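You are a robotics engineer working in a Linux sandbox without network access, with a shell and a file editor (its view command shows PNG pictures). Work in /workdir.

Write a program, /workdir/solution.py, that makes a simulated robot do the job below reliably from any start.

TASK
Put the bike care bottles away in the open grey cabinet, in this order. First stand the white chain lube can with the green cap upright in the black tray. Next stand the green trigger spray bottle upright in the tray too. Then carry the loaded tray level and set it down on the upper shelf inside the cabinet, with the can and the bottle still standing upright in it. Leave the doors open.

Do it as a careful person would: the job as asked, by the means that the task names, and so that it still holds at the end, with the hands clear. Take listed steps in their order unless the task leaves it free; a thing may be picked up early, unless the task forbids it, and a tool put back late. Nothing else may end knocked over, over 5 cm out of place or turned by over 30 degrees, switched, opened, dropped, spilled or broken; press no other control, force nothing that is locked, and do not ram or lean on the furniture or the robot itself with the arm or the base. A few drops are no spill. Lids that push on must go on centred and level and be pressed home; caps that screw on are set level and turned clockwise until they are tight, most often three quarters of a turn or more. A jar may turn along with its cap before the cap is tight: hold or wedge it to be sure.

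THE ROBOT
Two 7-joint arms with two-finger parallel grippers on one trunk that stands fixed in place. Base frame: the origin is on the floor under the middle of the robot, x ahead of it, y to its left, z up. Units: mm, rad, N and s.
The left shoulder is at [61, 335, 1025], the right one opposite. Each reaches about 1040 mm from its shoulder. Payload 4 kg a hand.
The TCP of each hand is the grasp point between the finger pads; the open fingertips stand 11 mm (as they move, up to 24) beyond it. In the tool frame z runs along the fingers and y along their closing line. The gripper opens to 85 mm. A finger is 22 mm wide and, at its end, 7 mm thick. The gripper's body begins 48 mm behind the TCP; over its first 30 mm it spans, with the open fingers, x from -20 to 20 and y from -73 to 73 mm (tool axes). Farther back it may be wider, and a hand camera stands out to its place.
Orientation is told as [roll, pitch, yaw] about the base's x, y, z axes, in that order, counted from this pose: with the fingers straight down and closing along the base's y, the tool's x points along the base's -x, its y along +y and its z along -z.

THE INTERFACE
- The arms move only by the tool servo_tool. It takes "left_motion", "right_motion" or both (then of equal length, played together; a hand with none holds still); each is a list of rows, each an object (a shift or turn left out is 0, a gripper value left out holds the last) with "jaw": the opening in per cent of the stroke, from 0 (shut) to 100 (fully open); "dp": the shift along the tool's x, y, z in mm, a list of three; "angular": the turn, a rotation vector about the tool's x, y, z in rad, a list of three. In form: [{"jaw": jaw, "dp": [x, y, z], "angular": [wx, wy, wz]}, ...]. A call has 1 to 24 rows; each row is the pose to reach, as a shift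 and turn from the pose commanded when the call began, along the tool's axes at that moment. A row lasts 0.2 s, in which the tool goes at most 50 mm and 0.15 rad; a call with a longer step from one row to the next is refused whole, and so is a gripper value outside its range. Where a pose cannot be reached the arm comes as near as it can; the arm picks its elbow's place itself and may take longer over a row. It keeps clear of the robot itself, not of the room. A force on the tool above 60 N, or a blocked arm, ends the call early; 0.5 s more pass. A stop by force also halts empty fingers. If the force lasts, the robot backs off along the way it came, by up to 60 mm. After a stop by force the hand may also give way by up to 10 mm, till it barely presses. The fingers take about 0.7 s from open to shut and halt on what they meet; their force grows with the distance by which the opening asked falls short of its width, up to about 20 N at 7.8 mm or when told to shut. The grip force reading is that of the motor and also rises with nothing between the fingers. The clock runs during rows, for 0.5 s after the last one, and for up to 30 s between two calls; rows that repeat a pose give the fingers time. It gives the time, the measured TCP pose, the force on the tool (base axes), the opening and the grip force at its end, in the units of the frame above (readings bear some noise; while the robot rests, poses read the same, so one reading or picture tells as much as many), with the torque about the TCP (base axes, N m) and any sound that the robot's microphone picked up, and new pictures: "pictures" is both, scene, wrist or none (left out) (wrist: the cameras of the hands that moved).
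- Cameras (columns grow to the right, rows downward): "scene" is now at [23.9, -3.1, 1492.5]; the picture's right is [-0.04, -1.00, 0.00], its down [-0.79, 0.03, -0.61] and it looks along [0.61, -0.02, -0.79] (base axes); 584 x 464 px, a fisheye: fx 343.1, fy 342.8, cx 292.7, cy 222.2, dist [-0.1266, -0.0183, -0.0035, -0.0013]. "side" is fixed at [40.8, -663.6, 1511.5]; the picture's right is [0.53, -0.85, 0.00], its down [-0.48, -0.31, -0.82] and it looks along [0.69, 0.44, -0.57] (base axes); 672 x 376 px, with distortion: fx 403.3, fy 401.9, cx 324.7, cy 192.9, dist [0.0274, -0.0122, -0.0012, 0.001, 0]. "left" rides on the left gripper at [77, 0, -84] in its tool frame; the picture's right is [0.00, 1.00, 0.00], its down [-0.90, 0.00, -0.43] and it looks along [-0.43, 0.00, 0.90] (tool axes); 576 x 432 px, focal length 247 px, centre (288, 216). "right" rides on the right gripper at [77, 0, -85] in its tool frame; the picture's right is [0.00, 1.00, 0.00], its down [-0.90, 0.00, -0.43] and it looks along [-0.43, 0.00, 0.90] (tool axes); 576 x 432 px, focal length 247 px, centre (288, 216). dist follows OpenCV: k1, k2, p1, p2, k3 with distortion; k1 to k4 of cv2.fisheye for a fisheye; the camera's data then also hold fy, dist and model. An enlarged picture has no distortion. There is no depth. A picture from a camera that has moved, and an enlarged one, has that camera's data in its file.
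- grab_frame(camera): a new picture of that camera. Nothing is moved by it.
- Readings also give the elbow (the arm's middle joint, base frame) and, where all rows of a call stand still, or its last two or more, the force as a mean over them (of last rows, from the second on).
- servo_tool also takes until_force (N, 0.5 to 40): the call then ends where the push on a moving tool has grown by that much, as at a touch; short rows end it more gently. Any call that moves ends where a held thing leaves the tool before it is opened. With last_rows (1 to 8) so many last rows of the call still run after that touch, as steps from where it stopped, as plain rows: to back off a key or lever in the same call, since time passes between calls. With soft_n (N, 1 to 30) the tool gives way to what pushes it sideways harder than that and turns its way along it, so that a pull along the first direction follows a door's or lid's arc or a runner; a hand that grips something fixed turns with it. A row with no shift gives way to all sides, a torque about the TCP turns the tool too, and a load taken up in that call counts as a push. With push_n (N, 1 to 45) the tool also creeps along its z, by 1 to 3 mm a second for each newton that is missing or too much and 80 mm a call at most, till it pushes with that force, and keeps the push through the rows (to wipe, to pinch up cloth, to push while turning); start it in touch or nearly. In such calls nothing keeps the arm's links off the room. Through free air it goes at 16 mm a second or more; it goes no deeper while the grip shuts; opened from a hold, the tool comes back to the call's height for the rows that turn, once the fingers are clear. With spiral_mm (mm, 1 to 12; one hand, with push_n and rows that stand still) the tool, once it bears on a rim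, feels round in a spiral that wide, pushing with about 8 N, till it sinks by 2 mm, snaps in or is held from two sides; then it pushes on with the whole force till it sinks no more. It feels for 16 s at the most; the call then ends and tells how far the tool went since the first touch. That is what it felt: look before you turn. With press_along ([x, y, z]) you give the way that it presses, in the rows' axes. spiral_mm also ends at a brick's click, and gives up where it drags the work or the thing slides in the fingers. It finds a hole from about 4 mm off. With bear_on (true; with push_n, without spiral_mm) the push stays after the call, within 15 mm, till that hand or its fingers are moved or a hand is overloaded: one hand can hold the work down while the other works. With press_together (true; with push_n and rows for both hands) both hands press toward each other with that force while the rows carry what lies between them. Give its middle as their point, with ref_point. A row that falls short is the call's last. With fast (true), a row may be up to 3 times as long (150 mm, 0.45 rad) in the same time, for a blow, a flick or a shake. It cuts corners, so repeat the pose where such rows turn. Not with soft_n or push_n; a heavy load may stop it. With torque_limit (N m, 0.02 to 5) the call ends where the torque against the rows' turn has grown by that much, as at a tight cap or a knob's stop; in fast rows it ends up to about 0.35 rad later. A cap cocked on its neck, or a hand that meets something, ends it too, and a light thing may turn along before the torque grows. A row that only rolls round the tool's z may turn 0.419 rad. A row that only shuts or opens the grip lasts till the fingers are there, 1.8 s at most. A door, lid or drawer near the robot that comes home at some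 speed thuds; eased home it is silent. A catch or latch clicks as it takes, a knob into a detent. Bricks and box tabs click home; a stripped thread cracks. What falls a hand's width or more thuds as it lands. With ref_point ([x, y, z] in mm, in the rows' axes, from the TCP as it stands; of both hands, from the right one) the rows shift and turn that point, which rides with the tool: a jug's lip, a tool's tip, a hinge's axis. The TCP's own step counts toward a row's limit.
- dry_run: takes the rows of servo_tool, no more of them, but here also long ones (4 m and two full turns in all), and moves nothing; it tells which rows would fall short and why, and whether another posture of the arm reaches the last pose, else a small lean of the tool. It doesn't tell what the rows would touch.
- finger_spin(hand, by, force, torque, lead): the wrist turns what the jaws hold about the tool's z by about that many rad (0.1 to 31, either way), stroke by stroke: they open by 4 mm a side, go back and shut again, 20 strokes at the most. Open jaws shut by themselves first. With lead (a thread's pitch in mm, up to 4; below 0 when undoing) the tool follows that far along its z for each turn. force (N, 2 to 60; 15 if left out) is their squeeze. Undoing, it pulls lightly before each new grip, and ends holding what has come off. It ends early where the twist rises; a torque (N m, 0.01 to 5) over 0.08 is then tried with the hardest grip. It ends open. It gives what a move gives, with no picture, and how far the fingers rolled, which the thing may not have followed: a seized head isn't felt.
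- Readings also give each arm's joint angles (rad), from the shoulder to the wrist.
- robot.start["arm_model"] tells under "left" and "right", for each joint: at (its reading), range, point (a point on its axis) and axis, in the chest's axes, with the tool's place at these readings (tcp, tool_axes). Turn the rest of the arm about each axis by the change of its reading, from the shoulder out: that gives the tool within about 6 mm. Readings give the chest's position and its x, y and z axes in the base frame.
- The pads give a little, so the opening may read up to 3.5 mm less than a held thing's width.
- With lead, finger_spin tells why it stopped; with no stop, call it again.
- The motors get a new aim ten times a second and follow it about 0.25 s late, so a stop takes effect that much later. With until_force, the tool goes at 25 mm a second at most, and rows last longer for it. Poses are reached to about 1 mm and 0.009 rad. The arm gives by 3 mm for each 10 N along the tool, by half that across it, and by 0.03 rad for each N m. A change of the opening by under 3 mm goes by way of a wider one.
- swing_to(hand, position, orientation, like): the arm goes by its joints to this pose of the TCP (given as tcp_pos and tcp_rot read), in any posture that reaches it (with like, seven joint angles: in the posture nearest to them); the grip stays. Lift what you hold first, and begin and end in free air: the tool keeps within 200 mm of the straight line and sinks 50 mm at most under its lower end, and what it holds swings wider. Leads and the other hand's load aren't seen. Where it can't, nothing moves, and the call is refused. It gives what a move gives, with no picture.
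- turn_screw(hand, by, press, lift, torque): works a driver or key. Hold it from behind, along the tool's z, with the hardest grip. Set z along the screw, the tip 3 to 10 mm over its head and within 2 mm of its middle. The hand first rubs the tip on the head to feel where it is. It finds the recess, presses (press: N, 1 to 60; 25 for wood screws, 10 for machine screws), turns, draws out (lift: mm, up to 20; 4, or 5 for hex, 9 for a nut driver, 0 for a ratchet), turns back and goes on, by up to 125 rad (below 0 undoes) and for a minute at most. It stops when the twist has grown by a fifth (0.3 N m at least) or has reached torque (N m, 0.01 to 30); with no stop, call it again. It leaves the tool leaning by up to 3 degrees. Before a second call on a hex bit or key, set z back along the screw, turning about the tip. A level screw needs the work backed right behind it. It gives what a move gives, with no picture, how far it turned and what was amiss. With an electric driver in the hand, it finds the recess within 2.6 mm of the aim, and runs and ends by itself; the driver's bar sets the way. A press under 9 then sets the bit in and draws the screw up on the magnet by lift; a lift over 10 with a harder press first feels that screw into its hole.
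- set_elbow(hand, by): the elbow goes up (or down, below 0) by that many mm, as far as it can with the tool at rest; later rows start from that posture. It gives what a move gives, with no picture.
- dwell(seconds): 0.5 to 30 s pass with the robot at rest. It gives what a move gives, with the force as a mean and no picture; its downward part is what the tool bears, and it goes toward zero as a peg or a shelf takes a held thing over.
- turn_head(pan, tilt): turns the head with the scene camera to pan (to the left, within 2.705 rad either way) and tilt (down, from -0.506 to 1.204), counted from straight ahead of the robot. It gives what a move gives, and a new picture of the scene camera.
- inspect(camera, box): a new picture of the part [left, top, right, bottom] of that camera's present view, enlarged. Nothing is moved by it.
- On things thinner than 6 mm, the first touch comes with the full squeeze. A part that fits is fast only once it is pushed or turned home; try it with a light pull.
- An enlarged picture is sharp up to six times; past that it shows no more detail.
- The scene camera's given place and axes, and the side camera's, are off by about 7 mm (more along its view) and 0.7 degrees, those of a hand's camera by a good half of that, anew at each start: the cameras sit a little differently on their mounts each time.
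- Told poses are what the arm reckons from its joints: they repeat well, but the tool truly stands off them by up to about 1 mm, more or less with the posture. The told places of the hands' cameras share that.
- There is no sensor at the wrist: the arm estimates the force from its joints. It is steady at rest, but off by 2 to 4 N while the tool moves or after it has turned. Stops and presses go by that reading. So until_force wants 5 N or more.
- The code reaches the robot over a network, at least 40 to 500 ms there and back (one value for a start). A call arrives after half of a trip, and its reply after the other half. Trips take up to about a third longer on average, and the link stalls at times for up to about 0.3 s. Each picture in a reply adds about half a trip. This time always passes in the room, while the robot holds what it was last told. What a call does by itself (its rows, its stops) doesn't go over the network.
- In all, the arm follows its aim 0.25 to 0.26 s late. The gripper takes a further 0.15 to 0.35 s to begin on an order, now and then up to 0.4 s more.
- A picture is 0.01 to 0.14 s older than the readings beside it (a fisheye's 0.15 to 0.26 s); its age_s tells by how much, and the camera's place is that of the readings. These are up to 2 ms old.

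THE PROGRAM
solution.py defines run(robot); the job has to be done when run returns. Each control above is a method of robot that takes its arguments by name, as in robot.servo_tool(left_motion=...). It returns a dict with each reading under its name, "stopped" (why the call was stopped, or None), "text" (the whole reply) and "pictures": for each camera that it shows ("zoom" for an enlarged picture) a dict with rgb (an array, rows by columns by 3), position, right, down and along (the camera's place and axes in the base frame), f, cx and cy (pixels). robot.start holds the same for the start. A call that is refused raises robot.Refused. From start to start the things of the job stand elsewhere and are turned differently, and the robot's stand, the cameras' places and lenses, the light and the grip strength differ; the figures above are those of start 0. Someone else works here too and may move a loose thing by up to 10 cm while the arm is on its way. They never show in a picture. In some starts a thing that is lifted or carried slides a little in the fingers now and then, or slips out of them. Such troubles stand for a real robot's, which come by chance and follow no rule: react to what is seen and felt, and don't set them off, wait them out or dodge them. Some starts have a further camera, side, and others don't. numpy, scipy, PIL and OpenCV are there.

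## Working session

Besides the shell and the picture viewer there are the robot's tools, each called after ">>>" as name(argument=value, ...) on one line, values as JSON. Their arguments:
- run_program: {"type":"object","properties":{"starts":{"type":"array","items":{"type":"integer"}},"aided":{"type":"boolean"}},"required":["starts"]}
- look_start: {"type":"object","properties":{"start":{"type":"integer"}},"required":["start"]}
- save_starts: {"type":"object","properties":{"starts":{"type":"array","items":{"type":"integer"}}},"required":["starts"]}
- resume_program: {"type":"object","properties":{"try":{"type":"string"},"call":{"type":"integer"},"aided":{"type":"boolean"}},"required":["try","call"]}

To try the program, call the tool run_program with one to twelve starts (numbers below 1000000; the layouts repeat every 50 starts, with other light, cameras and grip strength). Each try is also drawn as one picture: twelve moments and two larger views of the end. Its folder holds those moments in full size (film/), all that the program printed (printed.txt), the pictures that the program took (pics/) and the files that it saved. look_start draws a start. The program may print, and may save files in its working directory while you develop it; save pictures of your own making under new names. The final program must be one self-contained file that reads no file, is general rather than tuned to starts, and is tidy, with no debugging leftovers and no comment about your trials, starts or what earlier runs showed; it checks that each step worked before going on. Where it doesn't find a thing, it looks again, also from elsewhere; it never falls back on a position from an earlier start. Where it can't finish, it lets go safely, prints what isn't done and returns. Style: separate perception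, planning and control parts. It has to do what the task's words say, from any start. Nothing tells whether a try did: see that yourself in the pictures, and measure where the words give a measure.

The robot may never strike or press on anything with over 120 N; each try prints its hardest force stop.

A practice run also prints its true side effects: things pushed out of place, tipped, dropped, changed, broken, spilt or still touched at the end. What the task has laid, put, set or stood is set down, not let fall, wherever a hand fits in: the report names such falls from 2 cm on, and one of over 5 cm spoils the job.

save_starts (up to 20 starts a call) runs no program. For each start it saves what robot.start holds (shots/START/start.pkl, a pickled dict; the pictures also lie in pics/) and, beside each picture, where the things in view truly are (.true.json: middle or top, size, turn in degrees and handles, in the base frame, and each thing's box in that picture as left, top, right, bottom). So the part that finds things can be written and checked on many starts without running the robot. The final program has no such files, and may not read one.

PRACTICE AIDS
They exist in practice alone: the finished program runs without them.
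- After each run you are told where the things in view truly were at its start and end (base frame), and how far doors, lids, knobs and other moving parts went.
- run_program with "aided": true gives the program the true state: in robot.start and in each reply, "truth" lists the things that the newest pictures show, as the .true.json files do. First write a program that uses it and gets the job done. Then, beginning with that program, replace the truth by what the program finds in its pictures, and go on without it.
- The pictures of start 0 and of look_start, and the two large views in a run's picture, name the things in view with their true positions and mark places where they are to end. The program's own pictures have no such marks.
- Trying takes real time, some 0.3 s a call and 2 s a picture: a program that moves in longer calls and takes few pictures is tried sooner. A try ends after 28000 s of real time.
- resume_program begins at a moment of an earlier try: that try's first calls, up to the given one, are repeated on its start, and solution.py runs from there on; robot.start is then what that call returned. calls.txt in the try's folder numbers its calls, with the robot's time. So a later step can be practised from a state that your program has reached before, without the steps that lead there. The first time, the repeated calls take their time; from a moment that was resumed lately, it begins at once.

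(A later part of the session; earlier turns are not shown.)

```bash
cd /workdir && ls -la . src dev && cat build.sh && cat src/a_head.py
```

```text
.:
total 116
drwxr-xr-x  9 agent agent  4096 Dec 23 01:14 .
drwxr-xr-x 22 root  root   4096 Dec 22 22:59 ..
-rwxr-xr-x  1 agent agent   165 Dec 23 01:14 build.sh
drwxr-xr-x  2 agent agent  4096 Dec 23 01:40 dev
-rw-r--r--  1 agent agent   750 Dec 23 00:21 mont.py
drwxr-xr-x  2 agent agent  4096 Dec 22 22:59 pics
drwxr-xr-x 12 agent agent  4096 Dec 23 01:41 runs
drwxr-xr-x 52 agent agent  4096 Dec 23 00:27 shots
-rw-r--r--  1 agent agent 65128 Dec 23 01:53 solution.py
drwxr-xr-x  2 agent agent  4096 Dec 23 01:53 src
drwxr-xr-x  3 agent agent  4096 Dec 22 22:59 start0
-rw-r--r--  1 agent agent   991 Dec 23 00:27 summ.py
drwxr-xr-x  2 agent agent  4096 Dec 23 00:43 v

dev:
total 52
drwxr-xr-x 2 agent agent 4096 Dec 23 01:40 .
drwxr-xr-x 9 agent agent 4096 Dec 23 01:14 ..
-rw-r--r-- 1 agent agent 6289 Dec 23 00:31 base.py
-rw-r--r-- 1 agent agent  714 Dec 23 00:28 e1.py
-rw-r--r-- 1 agent agent 2527 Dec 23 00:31 e2.py
-rw-r--r-- 1 agent agent  879 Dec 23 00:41 e3.py
-rw-r--r-- 1 agent agent  771 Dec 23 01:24 e4.py
-rw-r--r-- 1 agent agent 1459 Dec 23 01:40 e5.py
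-rw-r--r-- 1 agent agent 4770 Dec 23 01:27 job1.py
-rw-r--r-- 1 agent agent 1030 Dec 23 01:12 tr.py
-rw-r--r-- 1 agent agent 3195 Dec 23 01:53 truthsight.py

src:
total 76
drwxr-xr-x 2 agent agent  4096 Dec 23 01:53 .
drwxr-xr-x 9 agent agent  4096 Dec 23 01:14 ..
-rw-r--r-- 1 agent agent 13977 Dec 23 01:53 a_head.py
-rw-r--r-- 1 agent agent 28557 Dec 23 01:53 c_plan.py
-rw-r--r-- 1 agent agent  4784 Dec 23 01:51 d_control.py
-rw-r--r-- 1 agent agent 13575 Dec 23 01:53 e_job.py
#!/bin/bash
# usage: build.sh out parts...
out=$1; shift; : > $out; first=1
for f in "$@"; do [ $first = 1 ] || printf '\n\n' >> $out; first=0; cat $f >> $out; done
"""Stand the lube can and the spray bottle in the tray, then carry the tray to the upper shelf.

The empty tray is first set lengthwise near the front of the cabinet's top. The can goes into its
far half and the bottle into its near half, and both hands pinch its long walls for the carry.

Parts: shapes, perception, planning, control, job. Units are mm, rad and N; a pose is a 4 x 4
matrix in the base frame, and most geometry works on whole stacks of poses at once.
"""
import itertools
from collections import namedtuple

import cv2
import numpy as np
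from scipy.spatial.transform import Rotation

# ======================================================================================
# Geometry and the shapes of things
# ======================================================================================

SIDES = ("left", "right")
DEG = np.pi / 180
STROKE = 85.0
TOOL_DOWN = np.diag([-1.0, 1.0, -1.0])      # the tool's axes at orientation [0, 0, 0]

# Cabinet frame: on the floor under the middle of the top's front edge, x into the cabinet.
TOP_Z, TOP_THICK, TOP_DEPTH, TOP_HALF = 900.0, 19.0, 460.0, 375.0
SHELF_Z, SHELF_FRONT, SHELF_HALF = 482.0, 25.0, 345.0
DOOR_HINGE, DOOR_WIDTH, DOOR_SPLAY, DOOR_Z = (-8.0, 345.0), 335.0, 15 * DEG, 878.0

# Frames of the loose things: the middle of the foot, z up. The tray's x runs along its long
# side; the bottle's x points the way of its nozzle.
TRAY_HALF, TRAY_HEIGHT, TRAY_FLOOR = (100.0, 85.0), 34.0, 4.0
TRAY_WALL, WALL_SLOPE = (92.0, 77.0), 7.5 * DEG       # where the walls are pinched, and their lean
CAN_RADIUS, CAN_HEIGHT, CAP_Z = 33.0, 176.0, 130.0
BOTTLE_HEIGHT = 225.0
WEIGHT = {"can": 4.0, "bottle": 5.5, "tray": 2.2}
FLOOR_HALF, CAN_SEAT = (88.0, 73.0), 47.0           # the tray's floor, and where the can goes on its x axis


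class Failure(Exception):
    """The job cannot be taken any further."""


class Setback(Exception):
    """A step went wrong; the job goes on from what is seen next."""


def shift(x=0.0, y=0.0, z=0.0):
    x, y, z = np.broadcast_arrays(x, y, z)
    pose = np.tile(np.eye(4), x.shape + (1, 1))
    pose[..., :3, 3] = np.stack([x, y, z], -1)
    return pose


def turn(axis, angle):
    """Rotation about the axis 'x', 'y' or 'z'."""
    angle = np.asarray(angle, float)
    i, j = {"x": (1, 2), "y": (2, 0), "z": (0, 1)}[axis]
    pose = np.tile(np.eye(4), angle.shape + (1, 1))
    pose[..., i, i] = pose[..., j, j] = np.cos(angle)
    pose[..., j, i], pose[..., i, j] = np.sin(angle), -np.sin(angle)
    return pose


def placed(x, y, z, yaw=0.0):
    return shift(x, y, z) @ turn("z", yaw)


def from_parts(position, rotation):
    pose = shift(*np.moveaxis(np.asarray(position, float), -1, 0))
    pose[..., :3, :3] = rotation
    return pose


def inverse(pose):
    return np.linalg.inv(pose)


def origin(pose):
    return pose[..., :3, 3]


def yaw_of(pose):
    return np.arctan2(pose[..., 1, 0], pose[..., 0, 0])


def tilt_of(pose):
    return np.arccos(np.clip(pose[..., 2, 2], -1, 1))


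def wrapped(angle, period=2 * np.pi):
    return (angle + period / 2) % period - period / 2


def length(vector):
    return np.linalg.norm(vector, axis=-1)


def unit(vector):
    return vector / (length(vector)[..., None] + 1e-12)


def carried(pose, points):
    """Points (P, 3) of the pose's frame, in the outer frame."""
    return np.asarray(points, float) @ np.swapaxes(pose[..., :3, :3], -1, -2) + pose[..., None, :3, 3]


def rotation_vector(pose):
    rotations = Rotation.from_matrix(pose[..., :3, :3].reshape(-1, 3, 3))
    return rotations.as_rotvec().reshape(pose.shape[:-2] + (3,))


def displacement(move, spin):
    """The pose that is shifted by move and turned by the rotation vector spin."""
    spin = np.asarray(spin, float)
    matrices = Rotation.from_rotvec(spin.reshape(-1, 3)).as_matrix()
    return from_parts(move, matrices.reshape(spin.shape[:-1] + (3, 3)))


def gap(a, b):
    """The distance and the angle between two poses."""
    step = inverse(a) @ b
    return length(origin(step)), length(rotation_vector(step))


def between(a, b, fractions):
    """Poses at these fractions of the straight way from a to b, along a new first axis."""
    step = inverse(a) @ b
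    return a @ displacement(np.multiply.outer(fractions, origin(step)),
                            np.multiply.outer(fractions, rotation_vector(step)))


def pointing(azimuth, dip):
    """The tool's fingers toward an azimuth, dip below level, with its camera on top."""
    return turn("z", azimuth) @ turn("y", np.pi / 2 + np.asarray(dip)) @ turn("z", np.pi)


def grid(*axes):
    """Every combination of the values, as one flat array for each axis."""
    return [a.ravel() for a in np.meshgrid(*axes, indexing="ij")]


def prism(frame, x, y, z, radius=0.0):
    """A box over these ranges of a frame, its upright edges rounded: (pose, half sizes, radius)."""
    ranges = np.array([x, y, z], float)
    return frame @ shift(*ranges.mean(1)), np.abs(ranges[:, 1] - ranges[:, 0]) / 2, radius


def door_frame(sign):
    """A door's hinge in the cabinet frame, x along the door; sign is +1 for the left one."""
    return placed(DOOR_HINGE[0], sign * DOOR_HINGE[1], 0, np.pi - sign * DOOR_SPLAY)


def furniture_prisms(cabinet):
    """The cabinet, the wall behind it and the room that the tool chest beside it takes up."""
    depth, width = (0, TOP_DEPTH), (-TOP_HALF, TOP_HALF)
    prisms = [prism(cabinet, depth, width, (TOP_Z - TOP_THICK, TOP_Z)),
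              prism(cabinet, (SHELF_FRONT, TOP_DEPTH), width, (0, SHELF_Z)),
              prism(cabinet, (TOP_DEPTH + 5, 900), (-2000, 2000), (0, 2500)),
              prism(cabinet, (-50, TOP_DEPTH), (465, 1250), (0, 965)),
              prism(cabinet, (160, 345), (575, 765), (965, 1235))]
    for sign in (1, -1):
        prisms.append(prism(cabinet, depth, (sign * (SHELF_HALF + 5), sign * TOP_HALF), (0, TOP_Z)))
        prisms.append(prism(cabinet @ door_frame(sign), (0, DOOR_WIDTH), (-12, 12), (0, DOOR_Z + 2)))
    return prisms


def thing_prisms(name, pose):
    if name == "tray":
        x, y = TRAY_HALF
        return [prism(pose, (-x, x), (-y, y), (0, TRAY_HEIGHT), 10)]
    if name == "can":
        span = (-CAN_RADIUS, CAN_RADIUS)
        return [prism(pose, span, span, (0, CAN_HEIGHT), CAN_RADIUS)]
    return [prism(pose, (-40, 40), (-26, 26), (0, 105), 24),
            prism(pose, (-29, 29), (-21, 21), (105, 135), 20),
            prism(pose, (-16, 46), (-16, 16), (135, 190), 14),
            prism(pose, (-41, 58), (-12, 12), (181, BOTTLE_HEIGHT))]


def thing_balls(name):
    """Balls (x, y, z, radius) that fill a thing, in its own frame."""
    if name == "tray":
        x, y = np.array(TRAY_HALF) - 15
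        ring = [(u * x, v * y) for u in np.linspace(-1, 1, 7) for v in np.linspace(-1, 1, 6)
                if max(abs(u), abs(v)) == 1]
        return np.array([(u, v, 17, 17) for u, v in ring])
    if name == "can":
        return np.array([(0, 0, z, CAN_RADIUS) for z in (33, 70, 107, 144)])
    return np.array([(x, 0, z, 26) for x in (-14, 14) for z in (26, 55, 82)]
                    + [(0, 0, 120, 23), (0, 0, 160, 17), (40, 0, 170, 12)]
                    + [(x, 0, 208, 17) for x in (-25, 0, 22, 44)], float)


def fingertip_reach(opening):
    """How far the fingertips stand beyond the TCP at an opening."""
    return 24 - 57 * (1 - np.sqrt(1 - ((opening / 2 - 5) / 57) ** 2))


def hand_balls(opening):
    """Balls (x, y, z, radius) that fill the gripper and its cameras, in the tool frame."""
    tip, half = fingertip_reach(opening), opening / 2
    knee = np.array([half + 19, tip - 48, 16])
    knuckle = np.array([53 + opening / 12, -68 - opening / 3, 15])
    finger = [(half + 6, tip - 11, 12), (half + 8, tip - 30, 14), knee, (knee + knuckle) / 2, knuckle]
    balls = [(0, sign * y, z, r) for y, z, r in finger for sign in (1, -1)]
    balls += [(0, 0, -70, 22), (0, 24, -86, 24), (0, -24, -86, 24), (0, 0, -122, 39),
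              (84, 0, -103, 20), (55, 0, -115, 12), (-43, 0, -97, 17), (-43, 0, -116, 17)]
    balls += [(60, y, -159, 23) for y in (-28, 0, 28)]
    return np.array(balls, float)


class Arm:
    """Kinematics of one arm. Joint angles come in stacks (..., 7)."""

    def __init__(self, start, side):
        model = start["arm_model"][side]
        chest = from_parts(start["chest position"], np.array(start["chest axes"]).T)
        self.reading = np.array(model["at"])
        self.low, self.high = np.array(model["range"]).T
        self.points = carried(chest, model["point"])
        self.axes = unit(np.array(model["axis"]) @ chest[:3, :3].T)
        tool_axes = Rotation.from_matrix(np.array(model["tool_axes"]).T).as_matrix()
        self.tool = chest @ from_parts(model["tcp"], tool_axes)
        self.twists = np.zeros((7, 4, 4))
        self.twists[:, :3, :3] = np.cross(np.eye(3), self.axes[:, None])
        self.twists[:, :3, 3] = np.cross(self.points, self.axes)
        self.upright, points, axes = self.forward(np.zeros(7))
        self.roll_signs = np.sign(axes[::2, 2])
        self.shoulder = np.append(points[0, :2], points[1, 2])
        self.upper, self.fore, self.hand = np.diff(np.append(points[1::2, 2], self.upright[2, 3]))

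    def forward(self, joints):
        """The tool's pose, and a point on each joint's axis with its direction."""
        change = (np.asarray(joints) - self.reading)[..., None, None]
        frames = np.eye(4) + np.sin(change) * self.twists + (1 - np.cos(change)) * (self.twists @ self.twists)
        for i in range(1, 7):
            frames[..., i, :, :] = frames[..., i - 1, :, :] @ frames[..., i, :, :]
        turns = frames[..., :3, :3]
        points = (turns @ self.points[..., None])[..., 0] + origin(frames)
        return frames[..., 6, :, :] @ self.tool, points, (turns @ self.axes[..., None])[..., 0]

    def track(self, joints, target, rounds):
        """The least change of the joints that meets the target, and whether it does."""
        for remaining in range(rounds, -1, -1):
            tool, points, axes = self.forward(joints)
            spin = np.cross(tool[..., :3, :3], target[..., :3, :3], axis=-2).sum(-1) / 2
            error = np.concatenate([(origin(target) - origin(tool)) / 300, spin], -1)
            if not remaining:
                return joints, length(error) < 0.005
            columns = np.concatenate([np.cross(axes, origin(tool)[..., None, :] - points) / 300, axes], -1)
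            gram = np.swapaxes(columns, -1, -2) @ columns + 1e-3 * np.eye(6)
            step = (columns @ np.linalg.solve(gram, error[..., None]))[..., 0]
            joints = np.clip(joints + np.clip(step, -0.4, 0.4), self.low, self.high)

    def wrist_reach(self, tool):
        """The vector from the shoulder to the wrist."""
        return origin(tool) - self.hand * tool[..., :3, 2] - self.shoulder

    def postures(self, targets, swivels=np.arange(-100, 101, 20) * DEG):
        """Postures for a stack of targets: the index of each one's target, and its joints."""
        reach = length(self.wrist_reach(targets))
        within = np.flatnonzero((reach > 200) & (reach < self.upper + self.fore - 3))
        index, swivel, flip = grid(within, swivels, [1, -1])
        wrist, reach = self.wrist_reach(targets)[index], reach[index, None]
        line = wrist / reach
        across = unit(np.cross(line, [0, 0, 1]))
        out = np.cos(swivel)[:, None] * np.cross(across, line) + np.sin(swivel)[:, None] * across
        along = (self.upper ** 2 - self.fore ** 2 + reach ** 2) / (2 * reach)
        elbow = along * line + np.sqrt(self.upper ** 2 - along ** 2) * out
        upper, fore = unit(elbow), unit(wrist - elbow)
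        bend_axis = unit(np.cross(upper, fore))
        shoulder_turn = np.stack([np.cross(bend_axis, upper), bend_axis, upper], -1)
        fore_turn = np.stack([np.cross(bend_axis, fore), bend_axis, fore], -1)
        wrist_turn = np.swapaxes(fore_turn, 1, 2) @ targets[index, :3, :3] @ self.upright[:3, :3].T
        joints = np.column_stack([*self.roll_pitch_roll(shoulder_turn, 1), np.arccos((upper * fore).sum(1)),
                                  *self.roll_pitch_roll(wrist_turn, flip)])
        joints[:, ::2] *= self.roll_signs
        keep = self.slack(joints) > 0
        joints, met = self.track(joints[keep], targets[index[keep]], 4)
        return index[keep][met], joints[met]

    @staticmethod
    def roll_pitch_roll(matrix, sign):
        """Angles about z, y and z that make up the rotation, the middle one with this sign."""
        return (np.arctan2(sign * matrix[:, 1, 2], sign * matrix[:, 0, 2]),
                sign * np.arccos(np.clip(matrix[:, 2, 2], -1, 1)),
                np.arctan2(sign * matrix[:, 2, 1], -sign * matrix[:, 2, 0]))

    def slack(self, joints):
        """How far the posture is from the nearest joint limit, or from a stretched elbow."""
        room = np.minimum(joints - self.low, self.high - joints).min(-1)
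        return np.minimum(room, joints[..., 3] - 0.22)

    def balls(self, joints, opening):
        """Centres and radii of balls that fill the arm, from the upper arm out to the hand."""
        tool, points, _ = self.forward(joints)
        weights = np.zeros((len(LINK_BALLS), 7))
        for row, (joint, fraction, _) in zip(weights, LINK_BALLS):
            row[joint], row[min(joint + 2, 6)] = 1 - fraction, fraction
        hand = hand_balls(opening)
        return (np.concatenate([weights @ points, carried(tool, hand[:, :3])], -2),
                np.concatenate([[radius for _, _, radius in LINK_BALLS], hand[:, 3]]))


# Balls along the links: the joint that a link starts at, the fraction of its length, the radius.
LINK_BALLS = ([(1, f, 50) for f in (0.2, 0.35, 0.5, 0.65, 0.8)] + [(1, 0.92, 58), (3, 0.0, 60)]
              + [(3, f, r) for f, r in ((0.17, 54), (0.34, 46), (0.5, 42), (0.66, 42), (0.83, 48))]
              + [(5, f, r) for f, r in ((0.0, 52), (0.22, 46), (0.45, 41), (0.68, 40), (0.9, 40))])
UPPER_ARM_BALLS, FINGER_BALLS = 7, 10
```

```bash
cd /workdir && cat src/c_plan.py
```

```text
# ======================================================================================
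# Planning
# ======================================================================================
# Every candidate motion gets a comfort: 1 where all clearances and joint limits have the room
# that is wished for, 0 where one of them has none.

LINK_ROOM, HAND_ROOM, JOINT_ROOM = 36.0, 16.0, 0.22
GOOD, FAIR = 0.85, 0.35
TRAY_OPENING, WALL_THICK = 26.0, 8.0
CARRY_SPLAY = 5.5 * DEG         # the hands lean outward beyond the walls, to stay clear of the load
CARRY_LIFT = 26.0
# The way down the cabinet's front: the x of the tray's far rim, and the height of its foot.
DESCENT = ((-22.0, TOP_Z + CARRY_LIFT), (-22.0, 825.0), (-4.0, 785.0), (-4.0, 625.0))
SHELF_PRISM = 1
EASY_POSTURE = {"left": np.array([-0.5, 0.5, -0.6, 1.7, 0.0, 0.4, 1.6]),     # elbow up and out, camera on top
                "right": np.array([0.5, 0.5, 0.6, 1.7, 0.0, 0.4, 1.6])}

Grips = namedtuple("Grips", "tools costs opening width standoff")   # tools: in the thing's frame
Pick = namedtuple("Pick", "side joints grip")                       # joints: at the standoff
Route = namedtuple("Route", "poses comfort")                        # poses of the carried thing
Carry = namedtuple("Carry", "picks route")


def can_grips():
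    """Round the can's body, below its cap."""
    azimuth, dip = grid(np.arange(0, 360, 15) * DEG, np.array([15, 26]) * DEG)
    tools = turn("z", azimuth) @ shift(-4, 0, 96) @ pointing(0, dip)
    return Grips(tools, 0 * dip, STROKE, 66.0, 95.0)


def bottle_grips():
    """On the bottle's broad sides, from either end or up to well off its long axis."""
    end, offset, dip = grid([0, np.pi], np.arange(-45, 46, 7.5) * DEG, np.array([10, 16, 23]) * DEG)
    tools = turn("z", end + offset) @ shift(-3, 0, 78) @ pointing(0, dip)
    body = hand_balls(60.0)[FINGER_BALLS:]
    room = prism_distance(carried(tools, body[:, :3]), thing_prisms("bottle", np.eye(4))[2:]) - body[:, 3]
    clear = room.min(-1) > 12                               # of the trigger and the nozzle
    return Grips(tools[clear], 0.6 * np.abs(offset[clear]), STROKE, 58.0, 105.0)


def wall_grips(wall, lean, splay=0.0, flip=0.0, along=0.0):
    """Pinching a wall of the tray; wall counts quarter turns from the one at +y."""
    distance = np.where(np.asarray(wall) % 2, TRAY_WALL[0], TRAY_WALL[1])
    return (turn("z", wall * np.pi / 2) @ shift(along, distance, 24) @ turn("x", -WALL_SLOPE)
            @ turn("y", -lean) @ turn("x", -splay) @ pointing(0, np.pi / 2) @ turn("z", flip) @ shift(0, 0, -11))


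def rim_grips():
    """One hand on any wall of the empty tray."""
    wall, lean, flip = grid(range(4), np.arange(-50, 51, 12.5) * DEG, [0, np.pi])
    return Grips(wall_grips(wall, lean, flip=flip), 0.05 * (wall % 2), 34.0, WALL_THICK, 75.0)


def carry_grips(side, balance):
    """One hand on each long wall, at the load's centre of mass, leaning toward -x."""
    lean = np.arange(16, 49, 4) * DEG
    if side == "left":
        tools = wall_grips(0, lean, CARRY_SPLAY, 0.0, balance)
    else:
        tools = wall_grips(2, -lean, CARRY_SPLAY, np.pi, -balance)
    return Grips(tools, 0.1 * np.abs(lean - 26 * DEG), TRAY_OPENING, WALL_THICK, 65.0)


def either_way(tray):
    return tray @ turn("z", np.array([0, np.pi]))


def tray_extent(yaw):
    """How far the turned tray reaches along x."""
    return TRAY_HALF[0] * np.cos(yaw) + TRAY_HALF[1] * np.abs(np.sin(yaw))


def backed(tool, distance):
    return tool @ shift(0, 0, -distance)


def raised(pose, height):
    return shift(0, 0, height) @ pose


def at_height(pose, height):
    return raised(pose, height - pose[..., 2, 3])


def sampled(poses, step=30.0, angle=0.1):
    """Closely spaced poses along the straight ways through a list of poses or stacks of them."""
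    poses = np.broadcast_arrays(*poses)
    pieces = [poses[0][None]]
    for a, b in zip(poses, poses[1:]):
        distance, spin = gap(a, b)
        count = int(np.ceil(max(distance.max() / step, spin.max() / angle, 1)))
        pieces.append(between(a, b, np.arange(1, count + 1) / count))
    return np.concatenate(pieces)


def prism_distance(points, prisms):
    """The distance of each point (..., 3) from the nearest prism."""
    flat = points.reshape(-1, 3).T.astype(np.float32)
    nearest = np.full(flat.shape[1], np.inf, np.float32)
    for pose, half, radius in prisms:
        local = inverse(pose).astype(np.float32)
        over = np.abs(local[:3, :3] @ flat + local[:3, 3:]) - np.float32(half - [radius, radius, 0])[:, None]
        x, y, z = np.maximum(over, 0) ** 2
        nearest = np.minimum(nearest, np.maximum(np.sqrt(x + y) - np.float32(radius), 0) ** 2 + z)
    return np.sqrt(nearest).reshape(points.shape[:-1])


def ball_distance(points, centres, radii):
    """The distance of each point (..., P, 3) from the nearest of the balls (..., B, 3)."""
    nearest = np.full(points.shape[:-1], np.inf)
    for i, radius in enumerate(radii):
        offset = points - centres[..., i, None, :]
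        nearest = np.minimum(nearest, np.sqrt(np.einsum("...i,...i", offset, offset)) - radius)
    return nearest


def best_first(scores, count):
    return np.argsort(-scores, kind="stable")[:count]


GRIPS = {"can": can_grips(), "bottle": bottle_grips(), "tray": rim_grips()}
LIFT = {"can": 62.0, "bottle": 62.0, "tray": 14.0}          # how high over the top each is moved


class Planner:
    """Finds motions for one state of the robot and the room. It moves nothing."""

    def __init__(self, arms, joints, openings, things, clutter, seed):
        self.arms, self.joints, self.openings, self.seed = arms, joints, openings, seed
        self.things, self.clutter = things, clutter
        self.cabinet = things["cabinet"]
        base = np.eye(4)
        self.fixed = furniture_prisms(self.cabinet) + list(clutter) + [
            prism(base, (-95, 171), (-465, 465), (712, 741)),           # the robot's plate,
            prism(base, (-110, 110), (-110, 110), (0, 712), 110),       # its column,
            prism(base, (-85, -25), (-30, 30), (741, 1400), 30),        # its neck
            prism(base, (-140, 75), (-110, 110), (1400, 1580), 90)]     # and its head
        self.posts = {side: prism(shift(*arm.shoulder[:2]), (-52, 52), (-52, 52), (741, 1075), 52)
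                      for side, arm in arms.items()}

    def imagining(self, **things):
        """A planner for the same robot with some things standing elsewhere."""
        return Planner(self.arms, self.joints, self.openings, {**self.things, **things}, self.clutter, self.seed)

    # ---- judging postures and paths

    def loose_prisms(self, without=()):
        """The room that the loose things take up; one that is not found yet may be anywhere on the top."""
        if any(name not in self.things for name in WEIGHT):
            return [prism(self.cabinet, (0, TOP_DEPTH), (-TOP_HALF, TOP_HALF), (TOP_Z, TOP_Z + BOTTLE_HEIGHT))]
        return [p for name in WEIGHT if name not in without for p in thing_prisms(name, self.things[name])]

    def comfort(self, side, joints, opening, without=(), alone=False, berth=0.0):
        """Comfort of each posture; alone ignores the other arm, berth is extra room for loose things."""
        arm, other = self.arms[side], SIDES[side == "left"]
        centres, radii = arm.balls(joints, opening)
        room = np.minimum(prism_distance(centres, self.fixed + [self.posts[other]]),
                          prism_distance(centres, self.loose_prisms(without)) - berth)
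        outer = centres[..., UPPER_ARM_BALLS + 4:, :]
        room[..., UPPER_ARM_BALLS + 4:] = np.minimum(room[..., UPPER_ARM_BALLS + 4:], np.minimum(
            prism_distance(outer, [self.posts[side]]), ball_distance(outer, centres[..., :4:2, :], radii[:4:2])))
        if not alone:
            far_centres, far_radii = self.arms[other].balls(self.joints[other], self.openings[other])
            room = np.minimum(room, ball_distance(centres, far_centres[::2], far_radii[::2] + 12))
        wished = np.where(np.arange(len(radii)) < len(LINK_BALLS) - 2, LINK_ROOM, HAND_ROOM)
        ratios = (room - radii) / wished
        ratios[..., len(LINK_BALLS):len(LINK_BALLS) + 2] += 0.6         # fingertips work close to things
        return np.minimum(np.minimum(ratios.min(-1), arm.slack(joints) / JOINT_ROOM), 1.0)

    def reach_comfort(self, side, tools):
        """A quick upper bound on the comfort at tool poses, from where the wrist has to be."""
        arm = self.arms[side]
        wrist = arm.wrist_reach(tools)
        reach = length(wrist)
        forearm = np.stack([wrist, wrist - 55 * unit(wrist)]) + arm.shoulder
        room = np.minimum(*prism_distance(forearm, self.fixed)) - 48
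        return np.minimum(np.minimum((reach - 243) / 65, (731 - reach) / 18), np.minimum(room / LINK_ROOM, 1.0))

    def load_comfort(self, name, poses, prisms):
        balls = thing_balls(name)
        room = prism_distance(carried(poses, balls[:, :3]), prisms) - balls[:, 3]
        return np.minimum(room.min(-1) / HAND_ROOM, 1.0)

    def trace(self, side, joints, tools):
        """The postures that servoing through the tool poses (T, N) leads to, and which ones get through."""
        path, through = [], np.ones(len(joints), bool)
        for tool in tools:
            following, met = self.arms[side].track(joints, tool, 2)
            through &= met & (np.abs(following - joints).max(-1) < 0.4)
            path.append(joints := following)
        return np.array(path), through

    def follow(self, side, joints, tools, opening, without=(), alone=False):
        """The joint paths along tool poses (T, N), and the least comfort on each."""
        path, through = self.trace(side, joints, tools)
        comfort = np.full(len(joints), -1.0)
        if through.any():
            comfort[through] = self.comfort(side, path[:, through], opening, without, alone).min(0)
        return path, comfort

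    def effort(self, side, joints):
        """A small cost for postures far from the present one and from the arm's easy one."""
        return 0.012 * (np.abs(joints - self.joints[side]) + np.abs(joints - EASY_POSTURE[side])).sum(-1)

    # ---- moving an empty hand

    def transit(self, side, goal):
        """Postures to swing through on the way to a goal posture, or None."""
        arm, start, opening = self.arms[side], self.joints[side], self.openings[side]
        rng = np.random.default_rng(self.seed)
        for berth, stops, spread, count in ((45, 0, 0.0, 1), (45, 1, 0.25, 120), (45, 1, 0.6, 200), (20, 1, 0.4, 200),
                                            (20, 2, 0.5, 300), (0, 1, 0.5, 300), (0, 2, 0.5, 400), (0, 2, 0.9, 400)):
            ends = self.comfort(side, np.array([start, goal]), opening, berth=berth)
            corners = np.linspace(start, goal, stops + 2)[:, None] + np.zeros((count, 7))
            corners[1:-1] += rng.normal(0, spread, (stops, count, 7))
            corners[1:-1] = np.clip(corners[1:-1], arm.low + 0.3, arm.high - 0.3)
            corners = corners[:, np.argsort(length(np.diff(corners, axis=0)).sum(0))]
            for steps in (6, 50):
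                path = np.concatenate([np.linspace(a, b, steps) for a, b in zip(corners, corners[1:])])
                from_ends = np.stack([length(path - start), length(path - goal)], -1)
                needed = np.minimum((ends - 0.1 + (1.5 + berth / 10) * from_ends).min(-1), 0.98)
                clear = (self.comfort(side, path, opening, berth=berth) >= needed).all(0)
                corners = corners[:, clear][:, :24]
                if not clear.any():
                    break
            else:
                return list(corners[1:, 0])
        return None

    def legs(self, side, way):
        """A transit cut into legs that get shorter toward its end, to look again after each."""
        corners = np.array([self.joints[side], *way])
        marks = np.linspace(0, len(way), 40 * len(way) + 1)
        path = np.array([np.interp(marks, np.arange(len(corners)), column) for column in corners.T]).T
        steps = length(np.diff(origin(self.arms[side].forward(path)[0]), axis=0))
        left = np.append(np.cumsum(steps[::-1])[::-1], 0)
        cuts = [np.argmax(left < rest) for rest in (230, 110) if left[0] > rest + 70]
        kept = np.union1d(np.flatnonzero(marks % 1 == 0)[1:], cuts).astype(int)
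        return [list(leg) for leg in np.split(path[kept], np.searchsorted(kept, cuts) + 1) if len(leg)]

    def retreat(self, side):
        """The tool pose to which a straight move takes the hand farthest from everything, or None."""
        arm, joints, opening = self.arms[side], self.joints[side], self.openings[side]
        tool = arm.forward(joints)[0]
        back, up, aside = grid([0, 60, 120, 180], [0, 50, 100], [-50, 0, 50])
        ends = self.cabinet @ shift(-back, aside, up) @ inverse(self.cabinet) @ tool
        path, through = self.trace(side, np.tile(joints, (len(ends), 1)), sampled([tool, ends], 20.0))
        comfort = self.comfort(side, path, opening)
        safe = through & (comfort.min(0) >= np.minimum(comfort[0] - 0.05, GOOD))
        score = self.comfort(side, path[-1], opening, berth=60.0) - (back + up + np.abs(aside)) / 2000
        return ends[np.where(safe, score, -np.inf).argmax()] if safe.any() else None

    def way_to_lookout(self, side, rise=0.0):
        """The transit to a place beside the head, from which the hand's camera sees the top, or None."""
        out, bearing, height = grid([380, 440, 500], np.arange(25, 71, 15) * DEG, rise + np.array([1230, 1300, 1370]))
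        middle = origin(self.cabinet @ shift(200, 0, TOP_Z))
        azimuth = np.arctan2(middle[1], middle[0]) + (bearing if side == "left" else -bearing)
        places = origin(turn("z", azimuth) @ shift(out + 120 * np.sin(bearing), 0, height))
        view = unit(middle - places)
        aims = pointing(np.arctan2(view[:, 1], view[:, 0]), -np.arcsin(view[:, 2]) - 0.2)
        index, joints = self.arms[side].postures(from_parts(places, aims[:, :3, :3]))
        comfort = self.comfort(side, joints, STROKE)
        score = comfort - self.effort(side, joints) - 0.4 * np.abs(bearing[index] - 50 * DEG)
        ways = (self.transit(side, joints[i]) for i in best_first(score, 4) if comfort[i] > FAIR)
        return next(filter(None, ways), None)

    # ---- picking a thing up and putting it down

    def approaches(self, side, name, grips, without=(), alone=False):
        """All ways into the grips: (grip's index, joints at the standoff, joints in the grip, comfort)."""
        tools = self.things[name] @ grips.tools
        usable = np.flatnonzero(self.reach_comfort(side, tools) > FAIR)
        index, ready = self.arms[side].postures(backed(tools[usable], grips.standoff))
        comfort = self.comfort(side, ready, grips.opening, without, alone)
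        index, ready, comfort = usable[index][comfort > FAIR], ready[comfort > FAIR], comfort[comfort > FAIR]
        if not len(index):
            return index, ready, ready, comfort
        way_in = sampled([backed(tools[index], grips.standoff), tools[index]])
        path, on_way = self.follow(side, ready, way_in, grips.opening, (name, *without), alone)
        comfort = np.minimum(comfort, on_way)
        return tuple(a[comfort > FAIR] for a in (index, ready, path[-1], comfort))

    def hover_poses(self, name, goals, detour):
        """The thing's poses from start to goals, lifted above the top, with a detour to the side."""
        start = self.things[name]
        first, last = at_height(start, TOP_Z + LIFT[name]), at_height(goals, TOP_Z + LIFT[name])
        before = last
        if name == "bottle" and length(origin(first) - origin(last)).min() > 40:    # it comes in toward the can
            away = (origin(goals) - origin(self.things["can"])) * [1, 1, 0]
            before = from_parts(origin(last) + unit(away) * np.clip(110 - length(away), 0, 30)[:, None],
                                last[..., :3, :3])
        sideways = np.cross(unit(origin(before) - origin(first)), [0, 0, 1]) * detour
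        middle = shift(*np.moveaxis(sideways, -1, 0)) @ between(first, before, [0.2, 0.8])
        return np.broadcast_arrays(start, first, *middle, before, last, goals)

    def routes(self, side, name, joints, holds, goals, detour):
        """Comfort of carrying the thing from each hold to the goal beside it, and of letting go there."""
        poses, grips = self.hover_poses(name, goals, detour), GRIPS[name]
        comfort = self.reach_comfort(side, np.array(poses) @ holds).min(0)
        around = self.loose_prisms([name]) + self.fixed[2:5]
        comfort = np.minimum(comfort, self.load_comfort(name, sampled(poses[1:-2], 20, 0.3), around).min(0) + 0.2)
        live = np.flatnonzero(comfort > FAIR)
        if len(live):
            tools = sampled([pose[live] @ holds[live] for pose in poses])
            path, on_way = self.follow(side, joints[live], tools, grips.width, [name])
            way_out = sampled([tools[-1], backed(tools[-1], grips.standoff)])
            _, leaving = self.follow(side, path[-1], way_out, grips.opening, [name])
            comfort[live] = np.minimum(comfort[live], np.minimum(on_way, leaving))
        return np.array(poses), comfort

    def best_route(self, side, name, joints, holds, goals, costs):
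        """The best of the paired holds and goals: (its index, its route, its score), or None."""
        best = None
        costs = costs + 0.04 * gap(self.things[name], goals)[1]
        for detour in (0, 70, -70, 140, -140, 220, -220):
            poses, comfort = self.routes(side, name, joints, holds, goals, detour)
            score = np.where(comfort > FAIR, comfort - costs - abs(detour) / 2000, -np.inf)
            i = score.argmax()
            if comfort[i] > FAIR and (best is None or score[i] > best[2]):
                best = i, Route(list(poses[:, i]), comfort[i]), score[i]
            if best and best[1].comfort > GOOD:
                break
        return best

    def transfer(self, name, goals):
        """The best pick from which the thing can be put at one of the goals: (pick, route), or None."""
        grips, options = GRIPS[name], []
        for side in SIDES:
            index, ready, holding, comfort = self.approaches(side, name, grips)
            costs = grips.costs[index] + self.effort(side, ready) + 1 - comfort
            pick, goal = grid(np.arange(len(index)), np.arange(len(goals)))
            costs = costs[pick]
            bound = self.reach_comfort(side, raised(goals[goal], LIFT[name]) @ grips.tools[index[pick]])
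            spin = gap(self.things[name], goals)[1][goal]
            variety = 0.15 * np.random.default_rng(self.seed).random(len(pick))
            keep = best_first(bound - costs - 0.04 * spin - variety, 260)
            keep = keep[bound[keep] > FAIR]
            pick, goal = pick[keep], goal[keep]
            found = len(keep) and self.best_route(side, name, holding[pick], grips.tools[index[pick]],
                                                  goals[goal], costs[keep])
            if found:
                i, route, score = pick[found[0]], found[1], found[2]
                options.append((score, Pick(side, ready[i], grips.tools[index[i]]),
                                route._replace(comfort=min(route.comfort, comfort[i]))))
        return max(options, key=lambda option: option[0])[1:] if options else None

    def onward(self, side, name, hold, goals):
        """The route for a thing that is already in the hand, or None."""
        count = len(goals)
        found = self.best_route(side, name, np.tile(self.joints[side], (count, 1)), np.tile(hold, (count, 1, 1)),
                                goals, np.zeros(count))
        return found and found[1]

    def up_to_rim(self, name, path):
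        """The path as far as the last pose beside the tray, or all of it if it starts there."""
        over = np.abs(origin(inverse(self.things["tray"]) @ path)[:, :2]) - TRAY_HALF
        beside = length(np.maximum(over, 0)) > 55
        if name == "tray" or beside.all() or not beside.any():
            return path
        last = np.flatnonzero(beside)[-1]
        return path if gap(path[0], path[last])[0] < 25 else path[:last + 1]

    # ---- carrying the tray in both hands

    def balance(self):
        """The x of the loaded tray's centre of mass, in its own frame."""
        places = [origin(inverse(self.things["tray"]) @ self.things[name])[0] for name in WEIGHT]
        return np.average(places, weights=list(WEIGHT.values()))

    def tray_ways(self, grips):
        """Likely ways for the tray down the cabinet's front and onto the shelf, the best first."""
        y, yaw = grid(np.arange(-200, 261, 20), np.arange(-45, 46, 15) * DEG)
        descents = np.array([placed(x - tray_extent(yaw), y, z, yaw) for x, z in DESCENT])
        descents, down = self.promising(descents, grips, 0.25 * np.abs(yaw))
        inset, y, yaw = grid([0, 8], np.arange(-220, 221, 15), np.array([-20, -10, 0, 10, 20, 30, 45]) * DEG)
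        x = SHELF_FRONT + inset + tray_extent(yaw)
        entries = np.array([placed(-40, y, SHELF_Z + CARRY_LIFT + 8, yaw), placed(x, y, SHELF_Z + CARRY_LIFT, yaw),
                            placed(x, y, SHELF_Z, yaw)])
        entries, inward = self.promising(entries, grips, 0.25 * np.abs(yaw) + 0.1 * (inset == 0))
        first, second = grid(np.arange(descents.shape[1]), np.arange(entries.shape[1]))
        ways = np.concatenate([descents[:, first], entries[:, second]])
        comfort = np.minimum(down[first], inward[second]).max(-1).min(-1)
        distance, spin = gap(descents[-1, first], entries[0, second])
        score = comfort - distance / 2500 - 0.1 * spin + 0.03 * np.random.default_rng(self.seed).random(len(comfort))
        return [list(ways[:, i]) for i in best_first(score, 200) if comfort[i] > 0]

    def promising(self, stretches, grips, costs):
        """The best of some stretches (T, N) of the tray's way, and a rating for each hand's every grip."""
        stretches = self.cabinet @ stretches
        trays = sampled(list(stretches), 70.0)
        around = [p for i, p in enumerate(self.fixed) if i != SHELF_PRISM]
        fit = np.minimum(self.load_comfort("tray", trays, around).min(0) + 0.4, 1.0)
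        reach = np.stack([self.reach_comfort(side, trays[:, :, None] @ grips[side].tools).min(0)
                          for side in SIDES], 1)
        rating = np.minimum(reach, fit[:, None, None]) - costs[:, None, None]
        keep = best_first(rating.max(-1).min(-1) + 0.5 * rating.mean(-1).min(-1), 50)
        return stretches[:, keep], rating[keep]

    def carry(self, grips, ways, attempts=24):
        """Both hands' picks and the tray's route along the best of the ways, or None."""
        start, load = self.things["tray"], ("can", "bottle")
        entries = {side: self.approaches(side, "tray", grips[side], load, alone=True) for side in SIDES}
        if not all(len(entry[0]) for entry in entries.values()):
            return None
        best = None
        for way in itertools.islice(ways, attempts):
            poses = [start, raised(start, CARRY_LIFT), *way]
            found = self.paired(poses, grips, entries)
            if found and (best is None or found.route.comfort > best.route.comfort):
                best = found
            if best and best.route.comfort > GOOD:
                break
        return best

    def paired(self, poses, grips, entries):
        """The pair of picks that takes the tray through the poses most comfortably, or None."""
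        trays, tracks = sampled(poses), {}
        for side in SIDES:
            index, ready, holding, comfort = entries[side]
            tools = trays[:, None] @ grips[side].tools[index]
            tools = np.concatenate([tools, sampled([tools[-1], backed(tools[-1], grips[side].standoff)])[1:]])
            path, on_way = self.follow(side, holding, tools, grips[side].opening, WEIGHT, alone=True)
            comfort = np.minimum(np.minimum(comfort, on_way), self.links_comfort(side, path[:len(trays)], trays))
            score = comfort - grips[side].costs[index] - 0.5 * self.effort(side, ready)
            keep = [i for i in best_first(score, 8) if comfort[i] > FAIR]
            if not keep:
                return None
            tracks[side] = keep, comfort[keep], score[keep], self.arms[side].balls(path[:, keep], grips[side].opening)
        (_, left_comfort, left_score, (left, radii)), (_, right_comfort, right_score, (right, _)) = tracks.values()
        left, right = np.broadcast_arrays(left[:, :, None], right[:, None])
        apart = np.minimum((ball_distance(left, right, radii) - radii).min((0, -1)) / LINK_ROOM, 1.0)
        comfort = np.minimum(np.minimum.outer(left_comfort, right_comfort), apart)
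        pair = np.unravel_index((comfort + 0.5 * np.add.outer(left_score, right_score)).argmax(), comfort.shape)
        if comfort[pair] <= FAIR:
            return None
        picks = {}
        for side, k in zip(SIDES, pair):
            i = tracks[side][0][k]
            picks[side] = Pick(side, entries[side][1][i], grips[side].tools[entries[side][0][i]])
        return Carry(picks, Route(poses, comfort[pair]))


    def links_comfort(self, side, path, trays):
        """How well the arm's links keep clear of what stands in the tray, along joint paths (T, N)."""
        centres, radii = self.arms[side].balls(path, TRAY_OPENING)
        links = slice(len(LINK_BALLS) - 2)
        as_at_start = carried((self.things["tray"] @ inverse(trays))[:, None], centres[..., links, :])
        return (prism_distance(as_at_start, self.loose_prisms(["tray"])) - radii[links]).min((0, -1)) / LINK_ROOM

    # ---- where the tray is loaded

    def loading_places(self):
        """Tray poses near the front of the top, the most promising first, and no two much alike."""
        x, y, yaw = grid(np.arange(105, 266, 20), np.arange(-160, 241, 20), np.arange(-30, 46, 15) * DEG)
        places = np.concatenate([self.things["tray"][None], self.cabinet @ placed(x, y, TOP_Z, yaw)])
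        local = inverse(self.cabinet) @ places
        balls = thing_balls("tray")
        room = (prism_distance(carried(places, balls[:, :3]), self.loose_prisms(["tray"])) - balls[:, 3]).min(-1)
        distance, spin = gap(self.things["tray"], places)
        reach = np.min([self.reach_comfort(side, raised(places, CARRY_LIFT)[:, None] @ carry_grips(side, 0.0).tools[2:6])
                        for side in SIDES], (0, 2))
        score = (np.minimum(room / 50, reach) - 0.25 * np.abs(yaw_of(local)) - origin(local)[:, 0] / 1000
                 - np.abs(origin(local)[:, 1] - 50) / 1200 - distance / 4000 - 0.03 * spin)
        score[0] += 0.35
        usable = (room > 22) & (reach > FAIR)
        while usable.any():
            place = places[np.where(usable, score, -np.inf).argmax()]
            distance, spin = gap(place, places)
            usable &= distance + 150 * spin > 55
            yield place


    def seats(self, name):
        """The poses in which the can may stand in the tray's far half, or the bottle before it."""
        tray = self.things["tray"]
        if name == "can":
            return tray @ placed(CAN_SEAT, 0, TRAY_FLOOR, np.arange(0, 360, 15) * DEG)
        can_front = origin(inverse(tray) @ self.things["can"])[0] - CAN_RADIUS
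        return tray @ placed((can_front - FLOOR_HALF[0]) / 2, 0, TRAY_FLOOR, np.array([0, np.pi]))

    def loading_place(self):
        """The best tray pose found from which the rest of the job can be done, or None."""
        rated = []
        for place in itertools.islice(self.loading_places(), 10):
            rated.append((self.rate_place(place), place))
            if rated[-1][0] > 0.65:
                break
        comfort, place = max(rated, key=lambda pair: pair[0], default=(0, None))
        return place if comfort > FAIR else None

    def rate_place(self, place):
        """The least comfort of bringing the tray to a place, loading it there and gripping it."""
        planner, comfort = self, 1.0
        for name in ("tray", "can", "bottle"):
            goals = either_way(place) if name == "tray" else planner.seats(name)
            if name != "tray" or not np.allclose(place, self.things["tray"]):
                plan = planner.transfer(name, goals)
                if not plan:
                    return 0.0
                comfort = min(comfort, plan[1].comfort)
            planner = planner.imagining(**{name: goals[0]})
        return comfort
```

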